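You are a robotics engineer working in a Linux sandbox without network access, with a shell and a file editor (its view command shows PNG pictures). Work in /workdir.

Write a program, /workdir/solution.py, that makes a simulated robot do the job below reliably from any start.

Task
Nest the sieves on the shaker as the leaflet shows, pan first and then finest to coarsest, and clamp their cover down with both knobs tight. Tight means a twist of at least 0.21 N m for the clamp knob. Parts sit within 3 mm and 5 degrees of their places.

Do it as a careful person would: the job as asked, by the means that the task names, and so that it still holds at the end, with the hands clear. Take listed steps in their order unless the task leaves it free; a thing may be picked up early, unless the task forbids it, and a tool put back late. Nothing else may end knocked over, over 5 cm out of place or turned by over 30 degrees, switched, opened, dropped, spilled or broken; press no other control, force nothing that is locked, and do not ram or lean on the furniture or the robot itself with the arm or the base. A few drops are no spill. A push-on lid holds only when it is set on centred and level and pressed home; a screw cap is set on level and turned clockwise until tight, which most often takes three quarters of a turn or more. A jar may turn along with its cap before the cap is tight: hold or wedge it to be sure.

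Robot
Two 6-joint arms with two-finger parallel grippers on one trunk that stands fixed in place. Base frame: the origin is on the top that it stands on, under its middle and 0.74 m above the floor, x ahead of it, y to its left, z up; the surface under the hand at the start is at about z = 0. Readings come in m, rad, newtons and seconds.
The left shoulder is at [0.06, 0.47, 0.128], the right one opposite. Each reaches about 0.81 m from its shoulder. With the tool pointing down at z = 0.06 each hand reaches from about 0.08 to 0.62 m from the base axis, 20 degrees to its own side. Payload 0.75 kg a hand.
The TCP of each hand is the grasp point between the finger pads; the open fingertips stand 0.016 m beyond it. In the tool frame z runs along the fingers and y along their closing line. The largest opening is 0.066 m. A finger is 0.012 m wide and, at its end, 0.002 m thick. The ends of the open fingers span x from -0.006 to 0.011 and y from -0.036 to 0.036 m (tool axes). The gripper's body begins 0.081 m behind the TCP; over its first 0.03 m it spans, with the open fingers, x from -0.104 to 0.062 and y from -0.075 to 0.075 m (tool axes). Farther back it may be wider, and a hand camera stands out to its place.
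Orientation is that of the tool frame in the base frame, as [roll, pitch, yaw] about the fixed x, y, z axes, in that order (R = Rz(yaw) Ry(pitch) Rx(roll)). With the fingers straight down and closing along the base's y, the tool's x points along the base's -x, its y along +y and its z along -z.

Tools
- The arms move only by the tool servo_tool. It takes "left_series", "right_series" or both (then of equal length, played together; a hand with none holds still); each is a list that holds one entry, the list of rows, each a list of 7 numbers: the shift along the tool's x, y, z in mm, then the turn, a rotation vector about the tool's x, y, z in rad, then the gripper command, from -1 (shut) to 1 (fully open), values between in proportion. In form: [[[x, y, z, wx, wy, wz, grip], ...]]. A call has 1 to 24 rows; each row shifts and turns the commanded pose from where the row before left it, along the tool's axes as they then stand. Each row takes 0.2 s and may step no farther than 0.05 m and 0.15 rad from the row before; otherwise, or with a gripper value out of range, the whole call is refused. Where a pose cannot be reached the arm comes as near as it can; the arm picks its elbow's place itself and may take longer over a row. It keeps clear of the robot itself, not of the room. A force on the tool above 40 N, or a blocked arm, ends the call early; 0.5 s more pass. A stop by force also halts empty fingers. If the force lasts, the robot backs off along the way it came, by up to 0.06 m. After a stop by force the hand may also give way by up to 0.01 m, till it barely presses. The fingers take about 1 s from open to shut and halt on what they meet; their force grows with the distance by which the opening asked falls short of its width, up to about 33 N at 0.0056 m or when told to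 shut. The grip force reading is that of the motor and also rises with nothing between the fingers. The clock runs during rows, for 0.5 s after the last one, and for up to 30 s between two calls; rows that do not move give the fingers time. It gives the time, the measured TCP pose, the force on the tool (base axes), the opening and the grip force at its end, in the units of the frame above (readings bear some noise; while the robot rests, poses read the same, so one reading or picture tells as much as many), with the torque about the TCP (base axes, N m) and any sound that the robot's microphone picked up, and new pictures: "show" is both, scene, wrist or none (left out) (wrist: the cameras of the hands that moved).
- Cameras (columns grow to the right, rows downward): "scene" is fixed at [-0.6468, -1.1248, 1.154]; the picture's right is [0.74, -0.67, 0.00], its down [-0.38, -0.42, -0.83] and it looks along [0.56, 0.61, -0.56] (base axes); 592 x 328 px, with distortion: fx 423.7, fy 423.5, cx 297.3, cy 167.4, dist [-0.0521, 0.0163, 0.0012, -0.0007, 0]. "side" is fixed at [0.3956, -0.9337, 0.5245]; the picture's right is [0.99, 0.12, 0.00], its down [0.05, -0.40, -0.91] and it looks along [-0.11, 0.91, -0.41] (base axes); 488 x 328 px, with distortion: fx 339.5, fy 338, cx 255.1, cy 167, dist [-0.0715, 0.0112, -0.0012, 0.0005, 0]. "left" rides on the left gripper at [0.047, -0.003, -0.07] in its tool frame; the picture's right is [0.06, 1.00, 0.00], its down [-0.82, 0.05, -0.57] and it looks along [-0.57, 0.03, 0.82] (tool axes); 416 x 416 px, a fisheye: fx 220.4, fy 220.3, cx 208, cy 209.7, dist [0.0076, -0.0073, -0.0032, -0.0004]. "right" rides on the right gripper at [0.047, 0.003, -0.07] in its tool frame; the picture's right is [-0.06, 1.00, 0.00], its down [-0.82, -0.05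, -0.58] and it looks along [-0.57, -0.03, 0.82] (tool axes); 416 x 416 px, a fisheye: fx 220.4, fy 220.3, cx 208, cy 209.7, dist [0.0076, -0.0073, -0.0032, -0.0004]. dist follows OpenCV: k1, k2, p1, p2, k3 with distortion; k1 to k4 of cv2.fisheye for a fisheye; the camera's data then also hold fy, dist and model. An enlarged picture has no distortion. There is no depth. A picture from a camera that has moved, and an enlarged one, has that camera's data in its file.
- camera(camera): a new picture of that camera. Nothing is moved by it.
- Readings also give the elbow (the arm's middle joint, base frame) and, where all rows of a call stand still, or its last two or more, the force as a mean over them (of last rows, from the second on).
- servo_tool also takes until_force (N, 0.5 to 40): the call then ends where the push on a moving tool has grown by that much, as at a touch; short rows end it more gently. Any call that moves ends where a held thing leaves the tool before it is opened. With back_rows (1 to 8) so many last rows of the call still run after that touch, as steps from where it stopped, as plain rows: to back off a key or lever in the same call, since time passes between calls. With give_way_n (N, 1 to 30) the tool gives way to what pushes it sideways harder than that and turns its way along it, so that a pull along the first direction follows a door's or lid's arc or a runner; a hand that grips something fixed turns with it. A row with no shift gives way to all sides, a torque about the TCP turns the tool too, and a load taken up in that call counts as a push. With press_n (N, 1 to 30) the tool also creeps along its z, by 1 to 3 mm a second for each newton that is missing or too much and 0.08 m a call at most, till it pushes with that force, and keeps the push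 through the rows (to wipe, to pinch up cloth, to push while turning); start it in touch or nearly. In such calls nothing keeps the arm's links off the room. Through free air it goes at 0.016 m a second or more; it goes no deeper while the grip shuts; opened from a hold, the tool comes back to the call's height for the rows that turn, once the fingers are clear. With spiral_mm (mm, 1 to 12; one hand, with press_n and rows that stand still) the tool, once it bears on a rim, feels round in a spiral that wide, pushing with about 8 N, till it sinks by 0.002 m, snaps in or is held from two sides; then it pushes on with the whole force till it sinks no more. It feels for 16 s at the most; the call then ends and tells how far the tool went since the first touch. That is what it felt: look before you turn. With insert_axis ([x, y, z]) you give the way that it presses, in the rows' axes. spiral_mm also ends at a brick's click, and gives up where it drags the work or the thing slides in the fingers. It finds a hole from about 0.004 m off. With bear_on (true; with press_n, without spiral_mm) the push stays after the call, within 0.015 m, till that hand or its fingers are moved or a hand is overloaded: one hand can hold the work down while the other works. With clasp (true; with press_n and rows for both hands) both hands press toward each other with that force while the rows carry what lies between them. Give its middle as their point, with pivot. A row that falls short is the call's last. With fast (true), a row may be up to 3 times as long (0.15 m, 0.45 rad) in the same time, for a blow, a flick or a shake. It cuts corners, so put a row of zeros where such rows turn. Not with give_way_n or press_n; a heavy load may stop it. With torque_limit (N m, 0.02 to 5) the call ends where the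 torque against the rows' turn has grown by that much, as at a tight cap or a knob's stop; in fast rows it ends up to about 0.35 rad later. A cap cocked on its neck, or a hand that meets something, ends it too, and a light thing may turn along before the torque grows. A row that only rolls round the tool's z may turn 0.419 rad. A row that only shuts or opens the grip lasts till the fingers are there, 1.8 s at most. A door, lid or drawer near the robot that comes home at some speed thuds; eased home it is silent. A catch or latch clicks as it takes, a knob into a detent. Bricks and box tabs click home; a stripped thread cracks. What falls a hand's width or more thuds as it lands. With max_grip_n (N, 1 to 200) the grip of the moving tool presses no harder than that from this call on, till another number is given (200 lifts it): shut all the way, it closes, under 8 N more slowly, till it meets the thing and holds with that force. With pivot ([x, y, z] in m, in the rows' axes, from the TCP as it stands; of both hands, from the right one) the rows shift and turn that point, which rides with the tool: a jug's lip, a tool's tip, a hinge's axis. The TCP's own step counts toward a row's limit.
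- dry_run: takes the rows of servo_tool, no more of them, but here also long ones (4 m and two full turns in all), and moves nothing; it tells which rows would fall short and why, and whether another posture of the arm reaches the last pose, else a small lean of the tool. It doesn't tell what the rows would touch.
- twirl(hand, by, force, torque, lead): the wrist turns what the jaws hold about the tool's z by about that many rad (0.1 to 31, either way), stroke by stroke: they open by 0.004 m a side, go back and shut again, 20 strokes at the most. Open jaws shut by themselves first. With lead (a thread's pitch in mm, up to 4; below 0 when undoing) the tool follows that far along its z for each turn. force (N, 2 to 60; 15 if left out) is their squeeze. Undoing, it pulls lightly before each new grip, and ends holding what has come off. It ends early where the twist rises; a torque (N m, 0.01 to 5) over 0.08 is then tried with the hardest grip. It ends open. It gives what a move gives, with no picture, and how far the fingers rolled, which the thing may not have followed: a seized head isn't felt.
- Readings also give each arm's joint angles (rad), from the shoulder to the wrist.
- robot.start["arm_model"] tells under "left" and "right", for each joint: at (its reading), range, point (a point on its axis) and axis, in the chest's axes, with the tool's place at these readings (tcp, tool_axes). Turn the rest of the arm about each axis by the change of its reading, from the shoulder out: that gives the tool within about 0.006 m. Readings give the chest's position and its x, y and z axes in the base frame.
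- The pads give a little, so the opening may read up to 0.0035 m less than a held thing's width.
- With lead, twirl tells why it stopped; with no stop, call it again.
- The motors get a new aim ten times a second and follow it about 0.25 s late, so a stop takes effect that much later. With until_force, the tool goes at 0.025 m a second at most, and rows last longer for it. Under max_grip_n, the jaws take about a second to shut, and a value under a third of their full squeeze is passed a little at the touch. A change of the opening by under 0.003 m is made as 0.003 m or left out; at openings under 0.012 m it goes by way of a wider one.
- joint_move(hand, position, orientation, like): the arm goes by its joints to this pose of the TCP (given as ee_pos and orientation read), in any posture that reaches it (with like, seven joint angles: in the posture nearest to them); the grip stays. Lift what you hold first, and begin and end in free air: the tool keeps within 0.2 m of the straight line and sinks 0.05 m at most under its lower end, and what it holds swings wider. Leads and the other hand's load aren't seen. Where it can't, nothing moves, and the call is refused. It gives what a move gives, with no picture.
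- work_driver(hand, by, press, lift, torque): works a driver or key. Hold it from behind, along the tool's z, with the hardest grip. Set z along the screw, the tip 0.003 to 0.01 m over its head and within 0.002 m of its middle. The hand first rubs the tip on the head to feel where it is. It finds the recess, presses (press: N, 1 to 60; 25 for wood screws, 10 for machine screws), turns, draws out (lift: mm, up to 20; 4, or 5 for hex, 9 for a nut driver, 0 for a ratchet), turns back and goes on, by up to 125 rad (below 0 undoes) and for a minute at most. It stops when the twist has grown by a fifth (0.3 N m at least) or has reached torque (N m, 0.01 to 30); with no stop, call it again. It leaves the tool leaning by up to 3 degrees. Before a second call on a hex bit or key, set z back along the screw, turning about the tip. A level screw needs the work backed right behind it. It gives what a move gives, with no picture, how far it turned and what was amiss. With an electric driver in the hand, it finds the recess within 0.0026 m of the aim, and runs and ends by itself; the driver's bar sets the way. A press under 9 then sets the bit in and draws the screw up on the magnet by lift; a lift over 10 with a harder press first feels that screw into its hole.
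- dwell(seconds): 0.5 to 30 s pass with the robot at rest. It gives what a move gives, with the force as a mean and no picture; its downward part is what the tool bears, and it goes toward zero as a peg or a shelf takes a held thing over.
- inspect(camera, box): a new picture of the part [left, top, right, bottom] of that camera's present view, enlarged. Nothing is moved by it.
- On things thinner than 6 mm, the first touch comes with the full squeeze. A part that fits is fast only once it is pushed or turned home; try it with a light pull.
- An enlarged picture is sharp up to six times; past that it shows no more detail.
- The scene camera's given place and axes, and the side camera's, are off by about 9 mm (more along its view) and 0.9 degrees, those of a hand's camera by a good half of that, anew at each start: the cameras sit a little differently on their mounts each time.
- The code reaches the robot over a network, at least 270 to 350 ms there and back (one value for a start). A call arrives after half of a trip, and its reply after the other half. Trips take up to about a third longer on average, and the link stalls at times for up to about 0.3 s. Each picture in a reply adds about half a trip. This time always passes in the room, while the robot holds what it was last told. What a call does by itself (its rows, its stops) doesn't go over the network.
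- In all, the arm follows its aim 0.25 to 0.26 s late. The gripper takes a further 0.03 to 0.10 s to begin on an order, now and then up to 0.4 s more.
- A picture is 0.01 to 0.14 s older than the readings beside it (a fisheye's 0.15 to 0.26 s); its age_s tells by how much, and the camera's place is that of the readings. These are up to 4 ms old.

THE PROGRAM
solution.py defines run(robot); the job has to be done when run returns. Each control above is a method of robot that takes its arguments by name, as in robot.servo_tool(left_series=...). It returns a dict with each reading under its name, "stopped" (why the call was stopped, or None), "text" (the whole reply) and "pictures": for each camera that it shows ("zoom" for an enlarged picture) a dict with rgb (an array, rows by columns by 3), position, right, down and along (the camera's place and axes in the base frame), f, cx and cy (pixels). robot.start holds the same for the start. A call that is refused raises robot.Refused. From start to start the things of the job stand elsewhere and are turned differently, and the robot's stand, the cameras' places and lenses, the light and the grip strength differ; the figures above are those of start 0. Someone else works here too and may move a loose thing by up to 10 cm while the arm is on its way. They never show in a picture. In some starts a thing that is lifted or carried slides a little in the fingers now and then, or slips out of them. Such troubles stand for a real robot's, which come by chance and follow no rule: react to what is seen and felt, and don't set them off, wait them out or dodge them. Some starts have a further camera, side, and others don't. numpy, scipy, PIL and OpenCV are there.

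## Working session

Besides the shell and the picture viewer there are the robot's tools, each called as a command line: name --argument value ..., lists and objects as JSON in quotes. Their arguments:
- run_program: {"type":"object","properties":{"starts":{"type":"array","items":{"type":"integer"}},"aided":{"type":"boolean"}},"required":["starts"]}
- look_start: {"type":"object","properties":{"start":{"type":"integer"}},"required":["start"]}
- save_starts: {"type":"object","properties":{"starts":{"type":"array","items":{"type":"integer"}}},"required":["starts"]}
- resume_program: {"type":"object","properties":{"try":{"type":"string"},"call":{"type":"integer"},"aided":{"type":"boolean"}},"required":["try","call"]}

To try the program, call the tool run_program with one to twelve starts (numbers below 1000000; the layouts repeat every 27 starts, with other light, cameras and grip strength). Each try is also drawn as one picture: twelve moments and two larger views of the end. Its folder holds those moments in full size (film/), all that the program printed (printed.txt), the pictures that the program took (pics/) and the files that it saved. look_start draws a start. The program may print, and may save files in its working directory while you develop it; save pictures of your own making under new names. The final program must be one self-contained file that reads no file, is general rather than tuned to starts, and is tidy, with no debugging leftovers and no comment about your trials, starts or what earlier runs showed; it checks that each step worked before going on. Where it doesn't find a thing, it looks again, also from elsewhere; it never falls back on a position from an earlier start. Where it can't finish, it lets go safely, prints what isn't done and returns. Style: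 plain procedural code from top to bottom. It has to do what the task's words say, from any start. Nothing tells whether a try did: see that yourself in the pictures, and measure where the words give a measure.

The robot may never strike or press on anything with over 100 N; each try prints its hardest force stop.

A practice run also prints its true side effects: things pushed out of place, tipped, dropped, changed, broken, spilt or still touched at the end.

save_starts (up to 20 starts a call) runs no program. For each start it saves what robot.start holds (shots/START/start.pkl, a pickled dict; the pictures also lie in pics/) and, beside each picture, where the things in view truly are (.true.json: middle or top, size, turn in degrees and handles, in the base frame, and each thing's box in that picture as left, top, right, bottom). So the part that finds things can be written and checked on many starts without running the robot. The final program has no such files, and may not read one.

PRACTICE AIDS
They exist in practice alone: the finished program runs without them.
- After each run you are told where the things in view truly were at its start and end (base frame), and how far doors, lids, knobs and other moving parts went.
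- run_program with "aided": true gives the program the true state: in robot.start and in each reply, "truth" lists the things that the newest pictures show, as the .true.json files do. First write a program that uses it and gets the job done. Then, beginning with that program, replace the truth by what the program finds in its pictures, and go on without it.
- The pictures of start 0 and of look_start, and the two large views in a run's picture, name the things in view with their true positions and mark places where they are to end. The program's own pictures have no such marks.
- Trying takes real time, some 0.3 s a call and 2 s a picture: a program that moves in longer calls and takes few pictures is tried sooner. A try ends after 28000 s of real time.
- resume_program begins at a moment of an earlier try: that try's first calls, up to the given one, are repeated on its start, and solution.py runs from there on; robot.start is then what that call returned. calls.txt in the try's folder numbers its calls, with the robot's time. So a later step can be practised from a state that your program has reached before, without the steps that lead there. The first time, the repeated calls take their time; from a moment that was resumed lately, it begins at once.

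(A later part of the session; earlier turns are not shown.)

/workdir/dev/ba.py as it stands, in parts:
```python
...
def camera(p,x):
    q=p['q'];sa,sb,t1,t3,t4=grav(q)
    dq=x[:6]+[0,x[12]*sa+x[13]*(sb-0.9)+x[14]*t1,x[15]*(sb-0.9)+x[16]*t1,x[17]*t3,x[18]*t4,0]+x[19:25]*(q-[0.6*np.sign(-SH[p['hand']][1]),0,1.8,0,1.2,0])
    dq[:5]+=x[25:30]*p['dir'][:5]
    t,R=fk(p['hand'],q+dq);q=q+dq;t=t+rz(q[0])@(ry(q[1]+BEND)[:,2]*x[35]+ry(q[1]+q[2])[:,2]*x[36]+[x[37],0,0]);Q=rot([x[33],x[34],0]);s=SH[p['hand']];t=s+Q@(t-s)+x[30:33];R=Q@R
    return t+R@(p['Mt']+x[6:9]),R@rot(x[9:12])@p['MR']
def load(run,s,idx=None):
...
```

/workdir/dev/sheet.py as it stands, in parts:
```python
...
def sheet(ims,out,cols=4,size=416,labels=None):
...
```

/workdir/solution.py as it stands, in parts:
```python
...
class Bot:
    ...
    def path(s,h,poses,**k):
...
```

```bash
mkdir -p /workdir/src; cd /workdir; cat > src/a_kin.py <<'E'
"""Nest the sieves on the shaker, put on cover and clamp bar, and tighten both knobs."""
import cv2
import numpy as np
from scipy.optimize import least_squares
from scipy.spatial.transform import Rotation

# ---------------------------------------------------------------- geometry

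UP = np.array([0.0, 0.0, 1.0])
HANDS = ("right", "left")
SIDE = {"right": -1, "left": 1}
SHOULDER = {h: np.array([0.06, 0.47 * SIDE[h], 0.128]) for h in HANDS}
UPPER_ARM, FOREARM, HAND, BEND = 0.30585, 0.3, 0.1997, 0.19596
Q_MIN = np.array([-2.2, -0.75, 0.6, -2.9, 0.33, -2.95])
Q_MAX = np.array([2.2, 1.15, 2.85, 2.9, 2.12, 2.95])


class Trouble(Exception):
    """A step that could not be done."""


def rot(v):
    return cv2.Rodrigues(np.asarray(v, float))[0]


def rotvec(R):
    return Rotation.from_matrix(R).as_rotvec()


def rz(a):
    c, s = np.cos(a), np.sin(a)
    return np.array([[c, -s, 0], [s, c, 0], [0, 0, 1.0]])


def ry(a):
    c, s = np.cos(a), np.sin(a)
    return np.array([[c, 0, s], [0, 1.0, 0], [-s, 0, c]])


def unit(v):
    return v / (np.linalg.norm(v, axis=-1, keepdims=True) + 1e-12)


def wrap(a):
    return (a + np.pi) % (2 * np.pi) - np.pi


def heading(v):
    return np.arctan2(v[1], v[0])


def leaning(yaw, tilt):
    """Tool axes with the fingers down, swung forward by tilt along yaw; they close level."""
    return rz(yaw) @ ry(np.pi - tilt)


def chain(hand, q):
    """Elbow, wrist and tool axes at these joint angles."""
    waist = rz(q[0])
    elbow = SHOULDER[hand] + waist @ ry(q[1] + BEND)[:, 2] * UPPER_ARM
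    fore = waist @ ry(q[1] + q[2])
    return elbow, elbow + fore[:, 2] * FOREARM, fore @ rz(q[3]) @ ry(q[4]) @ rz(q[5])


def forward(hand, q):
    _, wrist, R = chain(hand, q)
    return wrist + R[:, 2] * HAND, R


def inverse(hand, p, R):
    w = p - R[:, 2] * HAND - SHOULDER[hand]
    c = np.clip((w @ w - UPPER_ARM ** 2 - FOREARM ** 2) / (2 * UPPER_ARM * FOREARM), -1, 1)
    bend, waist = np.arccos(c), heading(w)
    lift = np.arctan2(np.hypot(w[0], w[1]), w[2]) - np.arctan2(FOREARM * np.sin(bend), UPPER_ARM + FOREARM * c)
    M = (rz(waist) @ ry(lift + bend)).T @ R
    return np.array([waist, lift - BEND, bend + BEND, np.arctan2(M[1, 2], M[0, 2]),
                     np.arccos(np.clip(M[2, 2], -1, 1)), np.arctan2(M[2, 1], -M[2, 0])])


def slack(q):
    """How far the nearest joint is from the end of its useful range."""
    return min((q - Q_MIN).min(), (Q_MAX - q).min())


E
cat > dev/rec.py <<'E'

# ---- dev only
import pickle, os, sys, time
np.set_printoptions(precision=4, suppress=True, linewidth=200)
LOG=open("log.txt","a") if os.path.exists(".link") else sys.stdout
def log(*a): print(*a,file=LOG,flush=True)
def _pack(r):
    r=dict(r);r.pop("text",None);r["pictures"]={k:dict(v,rgb=cv2.imencode(".png",v["rgb"])[1]) for k,v in (r.get("pictures") or {}).items()};return r
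def _unpack(r):
    r=dict(r);r["pictures"]={k:dict(v,rgb=cv2.imdecode(v["rgb"],1)) for k,v in r["pictures"].items()};return r
class Rec:
    def __init__(s,robot):
        s.robot=robot;s.start=robot.start;s.Refused=robot.Refused;s.f=open("calls.pkl","wb");s.n=0;s.put("start",{},robot.start)
    def put(s,n,k,r): pickle.dump((n,k,r if isinstance(r,str) else _pack(r)),s.f);s.f.flush();s.last=r
    def __getattr__(s,n):
        def call(**k):
            s.n+=1
            try: r=getattr(s.robot,n)(**k)
            except s.Refused as e: s.put(n,k,str(e));log("REFUSED",n,e);raise
            s.put(n,k,r)
            if r.get("stopped"): log("call",s.n,"stopped:",r["stopped"])
            return r
        return call
def calls(d):
    f=open(d+"/calls.pkl","rb");o=[]
    while True:
        try: o.append(pickle.load(f))
        except EOFError: return o
class End(BaseException): pass
class Replay:
    class Refused(Exception): pass
    def __init__(s,d): s.c=calls(d);s.start=_unpack(s.c[0][2]);s.n=0;s.last=s.start
    def __getattr__(s,n):
        def call(**k):
            s.n+=1
            if s.n>=len(s.c) or s.c[s.n][0]!=n: raise End(s.n,n)
            if isinstance(s.c[s.n][2],str): raise s.Refused(s.c[s.n][2])
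            s.last=_unpack(s.c[s.n][2]);return s.last
        return call
E
cat > dev/e12.py <<'E'
SURVEY=np.array([[-0.29,-0.44,2.17,0.57,1.36,-1.02],[0.55,-0.06,1.32,-0.28,2.02,-1.19],[0.68,0.23,1.02,0.26,1.47,-0.8],[1.19,-0.29,1.7,-0.13,1.95,0.07],[1.0,0.0,1.24,0.35,1.68,1.17],[1.01,-0.27,1.74,0.27,1.73,1.33],[0.59,-0.26,1.63,0.37,1.88,0.66],[0.3,0.21,0.97,0.31,2.08,0.83]])
def run(robot):
    robot=Rec(robot)
    for h in HANDS:
        m=np.array([-SIDE[h],1,1,-SIDE[h],1,-SIDE[h]])
        for k,q in enumerate(list(SURVEY*m)+[np.array([-0.3,-0.5,1.9,0,1.5,0])*m]):
            p,R=forward(h,q)
            robot.joint_move(hand=h,position=p.tolist(),orientation=Rotation.from_matrix(R).as_euler("xyz").tolist())
            if k<8: robot.dwell(seconds=0.5);robot.camera(camera=h)
    robot.camera(camera="scene")
E
cat src/a_kin.py dev/rec.py dev/e12.py > solution.py
```

```text
(no output)
```

run_program --starts '[0,1,2,3,4,5,6,7,8,9,10,11]' --aided true

```text
start 0: the program ran to its end; ended at 63 s after 51 calls; force stops 0; side effects: none; picture: runs/012_start0/film.png
truly, at the start (base frame, m): catch pan middle [0.436, -0.324, 0.015], turned 111.0 degrees; nesting sieve middle [0.24, 0.456, 0.015], turned 79.0 degrees; nesting sieve middle [0.224, -0.197, 0.015], turned 163.0 degrees; nesting sieve middle [0.428, 0.247, 0.015], turned -105.0 degrees; nesting sieve middle [0.233, -0.393, 0.015], turned 3.0 degrees; nesting sieve middle [0.201, 0.254, 0.015], turned -22.0 degrees; nest cover middle [0.467, 0.433, 0.015], turned -65.0 degrees; clamp bar middle [0.21, 0.064, 0.006], turned 113.0 degrees; clamp knob middle [0.635, -0.11, 0.011], turned -145.0 degrees; clamp knob middle [0.39, -0.17, 0.011], turned 71.0 degrees
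truly, at the end (base frame, m): catch pan middle [0.436, -0.324, 0.015], turned 111.0 degrees; nesting sieve middle [0.24, 0.456, 0.015], turned 79.0 degrees; nesting sieve middle [0.224, -0.197, 0.015], turned 163.0 degrees; nesting sieve middle [0.428, 0.247, 0.015], turned -105.0 degrees; nesting sieve middle [0.233, -0.393, 0.015], turned 3.0 degrees; nesting sieve middle [0.201, 0.254, 0.015], turned -22.0 degrees; nest cover middle [0.467, 0.433, 0.015], turned -65.0 degrees; clamp bar middle [0.21, 0.064, 0.006], turned 113.0 degrees; clamp knob middle [0.635, -0.11, 0.011], turned -145.0 degrees; clamp knob middle [0.39, -0.17, 0.011], turned 71.0 degrees

start 1: the program ran to its end; ended at 65 s after 51 calls; force stops 0; side effects: none; picture: runs/012_start1/film.png
truly, at the start (base frame, m): catch pan middle [0.538, -0.196, 0.015], turned 24.0 degrees; nesting sieve middle [0.226, 0.438, 0.015], turned -58.0 degrees; nesting sieve middle [0.36, -0.209, 0.015], turned -122.0 degrees; nesting sieve middle [0.465, 0.276, 0.015], turned -84.0 degrees; nesting sieve middle [0.131, -0.25, 0.015], turned -34.0 degrees; nesting sieve middle [0.238, 0.255, 0.015], turned 72.0 degrees; nest cover middle [0.456, 0.422, 0.015], turned -53.0 degrees; clamp bar middle [0.21, 0.041, 0.006], turned 101.0 degrees; clamp knob middle [0.557, -0.092, 0.011], turned 23.0 degrees; clamp knob middle [0.172, -0.121, 0.011], turned -124.0 degrees; leaflet middle [0.664, 0.349, 0.133], turned -91.0 degrees
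truly, at the end (base frame, m): catch pan middle [0.538, -0.196, 0.015], turned 24.0 degrees; nesting sieve middle [0.226, 0.438, 0.015], turned -58.0 degrees; nesting sieve middle [0.36, -0.209, 0.015], turned -122.0 degrees; nesting sieve middle [0.465, 0.276, 0.015], turned -84.0 degrees; nesting sieve middle [0.131, -0.25, 0.015], turned -34.0 degrees; nesting sieve middle [0.238, 0.255, 0.015], turned 72.0 degrees; nest cover middle [0.456, 0.422, 0.015], turned -53.0 degrees; clamp bar middle [0.21, 0.041, 0.006], turned 101.0 degrees; clamp knob middle [0.557, -0.092, 0.011], turned 23.0 degrees; clamp knob middle [0.172, -0.121, 0.011], turned -124.0 degrees; leaflet middle [0.664, 0.349, 0.133], turned -91.0 degrees

start 2: the program ran to its end; ended at 66 s after 51 calls; force stops 0; side effects: none; picture: runs/012_start2/film.png
truly, at the start (base frame, m): catch pan middle [0.424, -0.344, 0.015], turned 169.0 degrees; nesting sieve middle [0.215, 0.396, 0.015], turned -128.0 degrees; nesting sieve middle [0.243, -0.128, 0.015], turned -161.0 degrees; nesting sieve middle [0.422, 0.236, 0.015], turned 123.0 degrees; nesting sieve middle [0.133, -0.297, 0.015], turned 86.0 degrees; nesting sieve middle [0.162, 0.179, 0.015], turned 43.0 degrees; nest cover middle [0.412, 0.459, 0.015], turned -115.0 degrees; clamp bar middle [0.587, -0.004, 0.006], turned -101.0 degrees; clamp knob middle [0.166, -0.007, 0.011], turned -115.0 degrees; clamp knob middle [0.556, -0.169, 0.011], turned -59.0 degrees; leaflet middle [0.654, 0.342, 0.133], turned -84.0 degrees
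truly, at the end (base frame, m): catch pan middle [0.424, -0.344, 0.015], turned 169.0 degrees; nesting sieve middle [0.215, 0.396, 0.015], turned -128.0 degrees; nesting sieve middle [0.243, -0.128, 0.015], turned -161.0 degrees; nesting sieve middle [0.422, 0.236, 0.015], turned 123.0 degrees; nesting sieve middle [0.133, -0.297, 0.015], turned 86.0 degrees; nesting sieve middle [0.162, 0.179, 0.015], turned 43.0 degrees; nest cover middle [0.412, 0.459, 0.015], turned -115.0 degrees; clamp bar middle [0.587, -0.004, 0.006], turned -101.0 degrees; clamp knob middle [0.166, -0.007, 0.011], turned -115.0 degrees; clamp knob middle [0.556, -0.169, 0.011], turned -59.0 degrees; leaflet middle [0.654, 0.342, 0.133], turned -84.0 degrees

start 3: the program ran to its end; ended at 62 s after 51 calls; force stops 0; side effects: none; picture: runs/012_start3/film.png
truly, at the start (base frame, m): catch pan middle [0.515, -0.152, 0.015], turned 122.0 degrees; nesting sieve middle [0.233, 0.548, 0.015], turned 47.0 degrees; nesting sieve middle [0.271, -0.132, 0.015], turned 60.0 degrees; nesting sieve middle [0.378, 0.278, 0.015], turned 23.0 degrees; nesting sieve middle [0.299, -0.393, 0.015], turned -6.0 degrees; nesting sieve middle [0.203, 0.226, 0.015], turned -89.0 degrees; nest cover middle [0.426, 0.416, 0.015], turned 93.0 degrees; clamp bar middle [0.184, 0.082, 0.006], turned 144.0 degrees; clamp knob middle [0.406, -0.163, 0.011], turned -38.0 degrees; clamp knob middle [0.137, -0.149, 0.011], turned -132.0 degrees
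truly, at the end (base frame, m): catch pan middle [0.515, -0.152, 0.015], turned 122.0 degrees; nesting sieve middle [0.233, 0.548, 0.015], turned 47.0 degrees; nesting sieve middle [0.271, -0.132, 0.015], turned 60.0 degrees; nesting sieve middle [0.378, 0.278, 0.015], turned 23.0 degrees; nesting sieve middle [0.299, -0.393, 0.015], turned -6.0 degrees; nesting sieve middle [0.203, 0.226, 0.015], turned -89.0 degrees; nest cover middle [0.426, 0.416, 0.015], turned 93.0 degrees; clamp bar middle [0.184, 0.082, 0.006], turned 144.0 degrees; clamp knob middle [0.406, -0.163, 0.011], turned -38.0 degrees; clamp knob middle [0.137, -0.149, 0.011], turned -132.0 degrees; leaflet middle [0.654, 0.447, 0.133], turned -92.0 degrees

start 4: the program ran to its end; ended at 62 s after 51 calls; force stops 0; side effects: none; picture: runs/012_start4/film.png
truly, at the start (base frame, m): catch pan middle [0.502, -0.262, 0.015], turned 149.0 degrees; nesting sieve middle [0.233, 0.471, 0.015], turned 98.0 degrees; nesting sieve middle [0.338, -0.14, 0.015], turned 102.0 degrees; nesting sieve middle [0.437, 0.38, 0.015], turned -117.0 degrees; nesting sieve middle [0.329, -0.318, 0.015], turned -120.0 degrees; nesting sieve middle [0.246, 0.297, 0.015], turned -84.0 degrees; nest cover middle [0.396, 0.554, 0.015], turned -120.0 degrees; clamp bar middle [0.224, 0.131, 0.006], turned -22.0 degrees; clamp knob middle [0.493, -0.147, 0.011], turned 24.0 degrees; clamp knob middle [0.582, 0.05, 0.011], turned -33.0 degrees
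truly, at the end (base frame, m): catch pan middle [0.502, -0.262, 0.015], turned 149.0 degrees; nesting sieve middle [0.233, 0.471, 0.015], turned 98.0 degrees; nesting sieve middle [0.338, -0.14, 0.015], turned 102.0 degrees; nesting sieve middle [0.437, 0.38, 0.015], turned -117.0 degrees; nesting sieve middle [0.329, -0.318, 0.015], turned -120.0 degrees; nesting sieve middle [0.246, 0.297, 0.015], turned -84.0 degrees; nest cover middle [0.396, 0.554, 0.015], turned -120.0 degrees; clamp bar middle [0.224, 0.131, 0.006], turned -22.0 degrees; clamp knob middle [0.493, -0.147, 0.011], turned 24.0 degrees; clamp knob middle [0.582, 0.05, 0.011], turned -33.0 degrees; leaflet middle [0.669, 0.359, 0.133], turned -92.0 degrees

start 5: the program ran to its end; ended at 64 s after 51 calls; force stops 0; side effects: none; picture: runs/012_start5/film.png
truly, at the start (base frame, m): catch pan middle [0.556, -0.314, 0.015], turned 107.0 degrees; nesting sieve middle [0.25, 0.486, 0.015], turned 91.0 degrees; nesting sieve middle [0.204, -0.08, 0.015], turned 77.0 degrees; nesting sieve middle [0.413, 0.218, 0.015], turned -102.0 degrees; nesting sieve middle [0.229, -0.314, 0.015], turned -169.0 degrees; nesting sieve middle [0.212, 0.283, 0.015], turned 50.0 degrees; nest cover middle [0.459, 0.417, 0.015], turned 79.0 degrees; clamp bar middle [0.241, 0.105, 0.006], turned -131.0 degrees; clamp knob middle [0.413, -0.147, 0.011], turned 132.0 degrees; clamp knob middle [0.51, -0.195, 0.011], turned 155.0 degrees; leaflet middle [0.662, 0.384, 0.133], turned -87.0 degrees
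truly, at the end (base frame, m): catch pan middle [0.556, -0.314, 0.015], turned 107.0 degrees; nesting sieve middle [0.25, 0.486, 0.015], turned 91.0 degrees; nesting sieve middle [0.204, -0.08, 0.015], turned 77.0 degrees; nesting sieve middle [0.413, 0.218, 0.015], turned -102.0 degrees; nesting sieve middle [0.229, -0.314, 0.015], turned -169.0 degrees; nesting sieve middle [0.212, 0.283, 0.015], turned 50.0 degrees; nest cover middle [0.459, 0.417, 0.015], turned 79.0 degrees; clamp bar middle [0.241, 0.105, 0.006], turned -131.0 degrees; clamp knob middle [0.413, -0.147, 0.011], turned 132.0 degrees; clamp knob middle [0.51, -0.195, 0.011], turned 155.0 degrees; leaflet middle [0.662, 0.384, 0.133], turned -87.0 degrees

start 6: the program ran to its end; ended at 61 s after 51 calls; force stops 0; side effects: none; picture: runs/012_start6/film.png
truly, at the start (base frame, m): catch pan middle [0.427, -0.409, 0.015], turned -6.0 degrees; nesting sieve middle [0.136, 0.292, 0.015], turned 84.0 degrees; nesting sieve middle [0.225, -0.193, 0.015], turned -178.0 degrees; nesting sieve middle [0.462, 0.26, 0.015], turned 155.0 degrees; nesting sieve middle [0.202, -0.382, 0.015], turned -96.0 degrees; nesting sieve middle [0.292, 0.195, 0.015], turned 47.0 degrees; nest cover middle [0.437, 0.409, 0.015], turned 110.0 degrees; clamp bar middle [0.215, 0.007, 0.006], turned 35.0 degrees; clamp knob middle [0.634, -0.227, 0.011], turned -125.0 degrees; clamp knob middle [0.328, -0.147, 0.011], turned 139.0 degrees; leaflet middle [0.657, 0.424, 0.133], turned -93.0 degrees
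truly, at the end (base frame, m): catch pan middle [0.427, -0.409, 0.015], turned -6.0 degrees; nesting sieve middle [0.136, 0.292, 0.015], turned 84.0 degrees; nesting sieve middle [0.225, -0.193, 0.015], turned -178.0 degrees; nesting sieve middle [0.462, 0.26, 0.015], turned 155.0 degrees; nesting sieve middle [0.202, -0.382, 0.015], turned -96.0 degrees; nesting sieve middle [0.292, 0.195, 0.015], turned 47.0 degrees; nest cover middle [0.437, 0.409, 0.015], turned 110.0 degrees; clamp bar middle [0.215, 0.007, 0.006], turned 35.0 degrees; clamp knob middle [0.634, -0.227, 0.011], turned -125.0 degrees; clamp knob middle [0.328, -0.147, 0.011], turned 139.0 degrees; leaflet middle [0.657, 0.424, 0.133], turned -93.0 degrees

start 7: the program ran to its end; ended at 61 s after 51 calls; force stops 0; side effects: none; picture: runs/012_start7/film.png
truly, at the start (base frame, m): catch pan middle [0.527, -0.363, 0.015], turned -78.0 degrees; nesting sieve middle [0.248, 0.408, 0.015], turned 107.0 degrees; nesting sieve middle [0.232, -0.142, 0.015], turned 173.0 degrees; nesting sieve middle [0.468, 0.227, 0.015], turned 120.0 degrees; nesting sieve middle [0.209, -0.328, 0.015], turned 85.0 degrees; nesting sieve middle [0.254, 0.172, 0.015], turned -102.0 degrees; nest cover middle [0.421, 0.382, 0.015], turned 25.0 degrees; clamp bar middle [0.233, 0.003, 0.006], turned 13.0 degrees; clamp knob middle [0.372, -0.3, 0.011], turned 135.0 degrees; clamp knob middle [0.316, -0.294, 0.011], turned 93.0 degrees
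truly, at the end (base frame, m): catch pan middle [0.527, -0.363, 0.015], turned -78.0 degrees; nesting sieve middle [0.248, 0.408, 0.015], turned 107.0 degrees; nesting sieve middle [0.232, -0.142, 0.015], turned 173.0 degrees; nesting sieve middle [0.468, 0.227, 0.015], turned 120.0 degrees; nesting sieve middle [0.209, -0.328, 0.015], turned 85.0 degrees; nesting sieve middle [0.254, 0.172, 0.015], turned -102.0 degrees; nest cover middle [0.421, 0.382, 0.015], turned 25.0 degrees; clamp bar middle [0.233, 0.003, 0.006], turned 13.0 degrees; clamp knob middle [0.372, -0.3, 0.011], turned 135.0 degrees; clamp knob middle [0.316, -0.294, 0.011], turned 93.0 degrees; leaflet middle [0.661, 0.361, 0.133], turned -88.0 degrees

start 8: the program ran to its end; ended at 63 s after 51 calls; force stops 0; side effects: none; picture: runs/012_start8/film.png
truly, at the start (base frame, m): catch pan middle [0.516, -0.326, 0.015], turned 31.0 degrees; nesting sieve middle [0.24, 0.449, 0.015], turned -68.0 degrees; nesting sieve middle [0.224, -0.162, 0.015], turned 86.0 degrees; nesting sieve middle [0.382, 0.23, 0.015], turned -75.0 degrees; nesting sieve middle [0.246, -0.356, 0.015], turned -173.0 degrees; nesting sieve middle [0.207, 0.195, 0.015], turned 94.0 degrees; nest cover middle [0.461, 0.423, 0.015], turned 122.0 degrees; clamp bar middle [0.169, 0.002, 0.006], turned -49.0 degrees; clamp knob middle [0.317, 0.082, 0.011], turned 68.0 degrees; clamp knob middle [0.651, -0.09, 0.011], turned 30.0 degrees; leaflet middle [0.668, 0.367, 0.133], turned -93.0 degrees
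truly, at the end (base frame, m): catch pan middle [0.516, -0.326, 0.015], turned 31.0 degrees; nesting sieve middle [0.24, 0.449, 0.015], turned -68.0 degrees; nesting sieve middle [0.224, -0.162, 0.015], turned 86.0 degrees; nesting sieve middle [0.382, 0.23, 0.015], turned -75.0 degrees; nesting sieve middle [0.246, -0.356, 0.015], turned -173.0 degrees; nesting sieve middle [0.207, 0.195, 0.015], turned 94.0 degrees; nest cover middle [0.461, 0.423, 0.015], turned 122.0 degrees; clamp bar middle [0.169, 0.002, 0.006], turned -49.0 degrees; clamp knob middle [0.317, 0.082, 0.011], turned 68.0 degrees; clamp knob middle [0.651, -0.09, 0.011], turned 30.0 degrees; leaflet middle [0.668, 0.367, 0.133], turned -93.0 degrees

start 9: the program ran to its end; ended at 66 s after 51 calls; force stops 0; side effects: none; picture: runs/012_start9/film.png
truly, at the start (base frame, m): catch pan middle [0.582, -0.299, 0.015], turned 162.0 degrees; nesting sieve middle [0.232, 0.464, 0.015], turned 145.0 degrees; nesting sieve middle [0.282, -0.218, 0.015], turned 16.0 degrees; nesting sieve middle [0.405, 0.289, 0.015], turned 72.0 degrees; nesting sieve middle [0.297, -0.393, 0.015], turned 177.0 degrees; nesting sieve middle [0.239, 0.29, 0.015], turned 168.0 degrees; nest cover middle [0.474, 0.469, 0.015], turned 98.0 degrees; clamp bar middle [0.164, -0.009, 0.006], turned -108.0 degrees; clamp knob middle [0.302, 0.044, 0.011], turned -4.0 degrees; clamp knob middle [0.327, -0.06, 0.011], turned 27.0 degrees
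truly, at the end (base frame, m): catch pan middle [0.582, -0.299, 0.015], turned 162.0 degrees; nesting sieve middle [0.232, 0.464, 0.015], turned 145.0 degrees; nesting sieve middle [0.282, -0.218, 0.015], turned 16.0 degrees; nesting sieve middle [0.405, 0.289, 0.015], turned 72.0 degrees; nesting sieve middle [0.297, -0.393, 0.015], turned 177.0 degrees; nesting sieve middle [0.239, 0.29, 0.015], turned 168.0 degrees; nest cover middle [0.474, 0.469, 0.015], turned 98.0 degrees; clamp bar middle [0.164, -0.009, 0.006], turned -108.0 degrees; clamp knob middle [0.302, 0.044, 0.011], turned -4.0 degrees; clamp knob middle [0.327, -0.06, 0.011], turned 27.0 degrees; leaflet middle [0.656, 0.374, 0.133], turned -88.0 degrees

start 10: the program ran to its end; ended at 64 s after 51 calls; force stops 0; side effects: none; picture: runs/012_start10/film.png
truly, at the start (base frame, m): catch pan middle [0.499, -0.367, 0.015], turned -119.0 degrees; nesting sieve middle [0.225, 0.412, 0.015], turned -13.0 degrees; nesting sieve middle [0.205, -0.152, 0.015], turned 155.0 degrees; nesting sieve middle [0.394, 0.222, 0.015], turned 92.0 degrees; nesting sieve middle [0.222, -0.366, 0.015], turned -77.0 degrees; nesting sieve middle [0.157, 0.184, 0.015], turned 5.0 degrees; nest cover middle [0.47, 0.366, 0.015], turned 168.0 degrees; clamp bar middle [0.209, 0.009, 0.006], turned -145.0 degrees; clamp knob middle [0.476, -0.221, 0.011], turned 60.0 degrees; clamp knob middle [0.572, -0.089, 0.011], turned -103.0 degrees; leaflet middle [0.655, 0.378, 0.133], turned -91.0 degrees
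truly, at the end (base frame, m): catch pan middle [0.499, -0.367, 0.015], turned -119.0 degrees; nesting sieve middle [0.225, 0.412, 0.015], turned -13.0 degrees; nesting sieve middle [0.205, -0.152, 0.015], turned 155.0 degrees; nesting sieve middle [0.394, 0.222, 0.015], turned 92.0 degrees; nesting sieve middle [0.222, -0.366, 0.015], turned -77.0 degrees; nesting sieve middle [0.157, 0.184, 0.015], turned 5.0 degrees; nest cover middle [0.47, 0.366, 0.015], turned 168.0 degrees; clamp bar middle [0.209, 0.009, 0.006], turned -145.0 degrees; clamp knob middle [0.476, -0.221, 0.011], turned 60.0 degrees; clamp knob middle [0.572, -0.089, 0.011], turned -103.0 degrees; leaflet middle [0.655, 0.378, 0.133], turned -91.0 degrees

start 11: the program ran to its end; ended at 60 s after 51 calls; force stops 0; side effects: none; picture: runs/012_start11/film.png
truly, at the start (base frame, m): catch pan middle [0.394, -0.394, 0.015], turned 108.0 degrees; nesting sieve middle [0.298, 0.453, 0.015], turned 106.0 degrees; nesting sieve middle [0.39, -0.169, 0.015], turned -50.0 degrees; nesting sieve middle [0.402, 0.24, 0.015], turned -88.0 degrees; nesting sieve middle [0.139, -0.251, 0.015], turned 81.0 degrees; nesting sieve middle [0.116, 0.234, 0.015], turned -150.0 degrees; nest cover middle [0.464, 0.418, 0.015], turned -24.0 degrees; clamp bar middle [0.229, -0.014, 0.006], turned -56.0 degrees; clamp knob middle [0.529, -0.183, 0.011], turned 139.0 degrees; clamp knob middle [0.472, -0.28, 0.011], turned 157.0 degrees
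truly, at the end (base frame, m): catch pan middle [0.394, -0.394, 0.015], turned 108.0 degrees; nesting sieve middle [0.298, 0.453, 0.015], turned 106.0 degrees; nesting sieve middle [0.39, -0.169, 0.015], turned -50.0 degrees; nesting sieve middle [0.402, 0.24, 0.015], turned -88.0 degrees; nesting sieve middle [0.139, -0.251, 0.015], turned 81.0 degrees; nesting sieve middle [0.116, 0.234, 0.015], turned -150.0 degrees; nest cover middle [0.464, 0.418, 0.015], turned -24.0 degrees; clamp bar middle [0.229, -0.014, 0.006], turned -56.0 degrees; clamp knob middle [0.529, -0.183, 0.011], turned 139.0 degrees; clamp knob middle [0.472, -0.28, 0.011], turned 157.0 degrees
```

```bash
cd /workdir; ls runs; cat runs/012*/log.txt; du -sh runs/012_start0
```

```text
003_start1
004_start0
005_start0
006_start0
007_start0
007_start1
007_start2
008_start0
009_start0
010_start0
011_start0
011_start1
012_start0
012_start1
012_start10
012_start11
012_start2
012_start3
012_start4
012_start5
012_start6
012_start7
012_start8
012_start9
13M	runs/012_start0
```

```bash
cd /workdir; cat > dev/env.py <<'E'
import glob,sys
for f in sorted(glob.glob('/workdir/src/*.py')): exec(compile(open(f).read(),f,'exec'))
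exec(open('/workdir/dev/rec.py').read())
sys.path.insert(0,'/workdir/dev');from sheet import sheet
def pics(d):
    o=[]
    for i,(n,k,r) in enumerate(calls(d)):
        if isinstance(r,str) or n=='start': continue
        for c,v in _unpack(r)['pictures'].items(): o.append((i,c,v))
    return o
E
python3 - <<'E'
exec(open('dev/env.py').read())
ims=[];lab=[]
for s in range(12):
    P=pics(f'runs/012_start{s}')
    for k in (2,12) : ims.append(P[k][2]['rgb']);lab.append(f'{s}/{k}')
sheet(ims,'v/a.png',6,277,lab)
E
```

```text
(no output)
```

View /workdir/v/a.png

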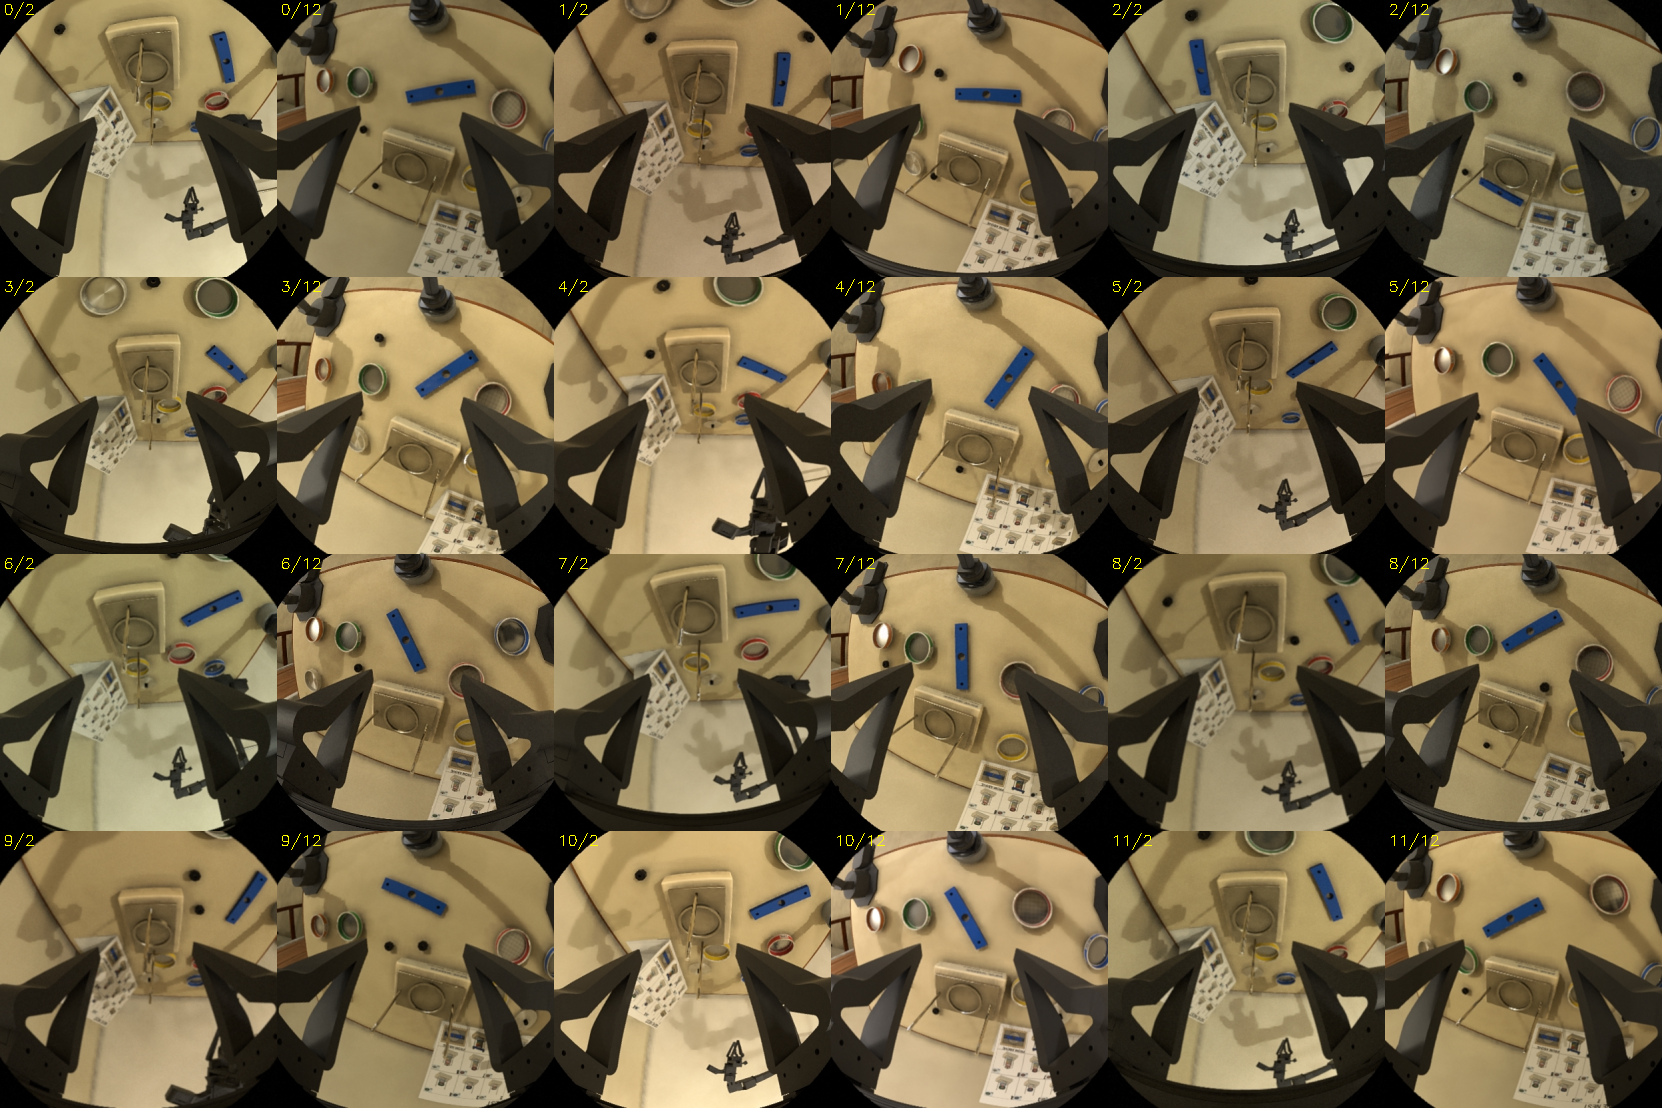

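```bash
cd /workdir && ls && cat src/a_kin.py && cat dev/rec.py dev/env.py dev/e12.py
```

```text
dev
pics
runs
shots
solution.py
src
start0
v
"""Nest the sieves on the shaker, put on cover and clamp bar, and tighten both knobs."""
import cv2
import numpy as np
from scipy.optimize import least_squares
from scipy.spatial.transform import Rotation

# ---------------------------------------------------------------- geometry

UP = np.array([0.0, 0.0, 1.0])
HANDS = ("right", "left")
SIDE = {"right": -1, "left": 1}
SHOULDER = {h: np.array([0.06, 0.47 * SIDE[h], 0.128]) for h in HANDS}
UPPER_ARM, FOREARM, HAND, BEND = 0.30585, 0.3, 0.1997, 0.19596
Q_MIN = np.array([-2.2, -0.75, 0.6, -2.9, 0.33, -2.95])
Q_MAX = np.array([2.2, 1.15, 2.85, 2.9, 2.12, 2.95])


class Trouble(Exception):
    """A step that could not be done."""


def rot(v):
    return cv2.Rodrigues(np.asarray(v, float))[0]


def rotvec(R):
    return Rotation.from_matrix(R).as_rotvec()


def rz(a):
    c, s = np.cos(a), np.sin(a)
    return np.array([[c, -s, 0], [s, c, 0], [0, 0, 1.0]])


def ry(a):
    c, s = np.cos(a), np.sin(a)
    return np.array([[c, 0, s], [0, 1.0, 0], [-s, 0, c]])


def unit(v):
    return v / (np.linalg.norm(v, axis=-1, keepdims=True) + 1e-12)


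def wrap(a):
    return (a + np.pi) % (2 * np.pi) - np.pi


def heading(v):
    return np.arctan2(v[1], v[0])


def leaning(yaw, tilt):
    """Tool axes with the fingers down, swung forward by tilt along yaw; they close level."""
    return rz(yaw) @ ry(np.pi - tilt)


def chain(hand, q):
    """Elbow, wrist and tool axes at these joint angles."""
    waist = rz(q[0])
    elbow = SHOULDER[hand] + waist @ ry(q[1] + BEND)[:, 2] * UPPER_ARM
    fore = waist @ ry(q[1] + q[2])
    return elbow, elbow + fore[:, 2] * FOREARM, fore @ rz(q[3]) @ ry(q[4]) @ rz(q[5])


def forward(hand, q):
    _, wrist, R = chain(hand, q)
    return wrist + R[:, 2] * HAND, R


def inverse(hand, p, R):
    w = p - R[:, 2] * HAND - SHOULDER[hand]
    c = np.clip((w @ w - UPPER_ARM ** 2 - FOREARM ** 2) / (2 * UPPER_ARM * FOREARM), -1, 1)
    bend, waist = np.arccos(c), heading(w)
    lift = np.arctan2(np.hypot(w[0], w[1]), w[2]) - np.arctan2(FOREARM * np.sin(bend), UPPER_ARM + FOREARM * c)
    M = (rz(waist) @ ry(lift + bend)).T @ R
    return np.array([waist, lift - BEND, bend + BEND, np.arctan2(M[1, 2], M[0, 2]),
                     np.arccos(np.clip(M[2, 2], -1, 1)), np.arctan2(M[2, 1], -M[2, 0])])


def slack(q):
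    """How far the nearest joint is from the end of its useful range."""
    return min((q - Q_MIN).min(), (Q_MAX - q).min())



# ---- dev only
import pickle, os, sys, time
np.set_printoptions(precision=4, suppress=True, linewidth=200)
LOG=open("log.txt","a") if os.path.exists(".link") else sys.stdout
def log(*a): print(*a,file=LOG,flush=True)
def _pack(r):
    r=dict(r);r.pop("text",None);r["pictures"]={k:dict(v,rgb=cv2.imencode(".png",v["rgb"])[1]) for k,v in (r.get("pictures") or {}).items()};return r
def _unpack(r):
    r=dict(r);r["pictures"]={k:dict(v,rgb=cv2.imdecode(v["rgb"],1)) for k,v in r["pictures"].items()};return r
class Rec:
    def __init__(s,robot):
        s.robot=robot;s.start=robot.start;s.Refused=robot.Refused;s.f=open("calls.pkl","wb");s.n=0;s.put("start",{},robot.start)
    def put(s,n,k,r): pickle.dump((n,k,r if isinstance(r,str) else _pack(r)),s.f);s.f.flush();s.last=r
    def __getattr__(s,n):
        def call(**k):
            s.n+=1
            try: r=getattr(s.robot,n)(**k)
            except s.Refused as e: s.put(n,k,str(e));log("REFUSED",n,e);raise
            s.put(n,k,r)
            if r.get("stopped"): log("call",s.n,"stopped:",r["stopped"])
            return r
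        return call
def calls(d):
    f=open(d+"/calls.pkl","rb");o=[]
    while True:
        try: o.append(pickle.load(f))
        except EOFError: return o
class End(BaseException): pass
class Replay:
    class Refused(Exception): pass
    def __init__(s,d): s.c=calls(d);s.start=_unpack(s.c[0][2]);s.n=0;s.last=s.start
    def __getattr__(s,n):
        def call(**k):
            s.n+=1
            if s.n>=len(s.c) or s.c[s.n][0]!=n: raise End(s.n,n)
            if isinstance(s.c[s.n][2],str): raise s.Refused(s.c[s.n][2])
            s.last=_unpack(s.c[s.n][2]);return s.last
        return call
import glob,sys
for f in sorted(glob.glob('/workdir/src/*.py')): exec(compile(open(f).read(),f,'exec'))
exec(open('/workdir/dev/rec.py').read())
sys.path.insert(0,'/workdir/dev');from sheet import sheet
def pics(d):
    o=[]
    for i,(n,k,r) in enumerate(calls(d)):
        if isinstance(r,str) or n=='start': continue
        for c,v in _unpack(r)['pictures'].items(): o.append((i,c,v))
    return o
SURVEY=np.array([[-0.29,-0.44,2.17,0.57,1.36,-1.02],[0.55,-0.06,1.32,-0.28,2.02,-1.19],[0.68,0.23,1.02,0.26,1.47,-0.8],[1.19,-0.29,1.7,-0.13,1.95,0.07],[1.0,0.0,1.24,0.35,1.68,1.17],[1.01,-0.27,1.74,0.27,1.73,1.33],[0.59,-0.26,1.63,0.37,1.88,0.66],[0.3,0.21,0.97,0.31,2.08,0.83]])
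def run(robot):
    robot=Rec(robot)
    for h in HANDS:
        m=np.array([-SIDE[h],1,1,-SIDE[h],1,-SIDE[h]])
        for k,q in enumerate(list(SURVEY*m)+[np.array([-0.3,-0.5,1.9,0,1.5,0])*m]):
            p,R=forward(h,q)
            robot.joint_move(hand=h,position=p.tolist(),orientation=Rotation.from_matrix(R).as_euler("xyz").tolist())
            if k<8: robot.dwell(seconds=0.5);robot.camera(camera=h)
    robot.camera(camera="scene")
```

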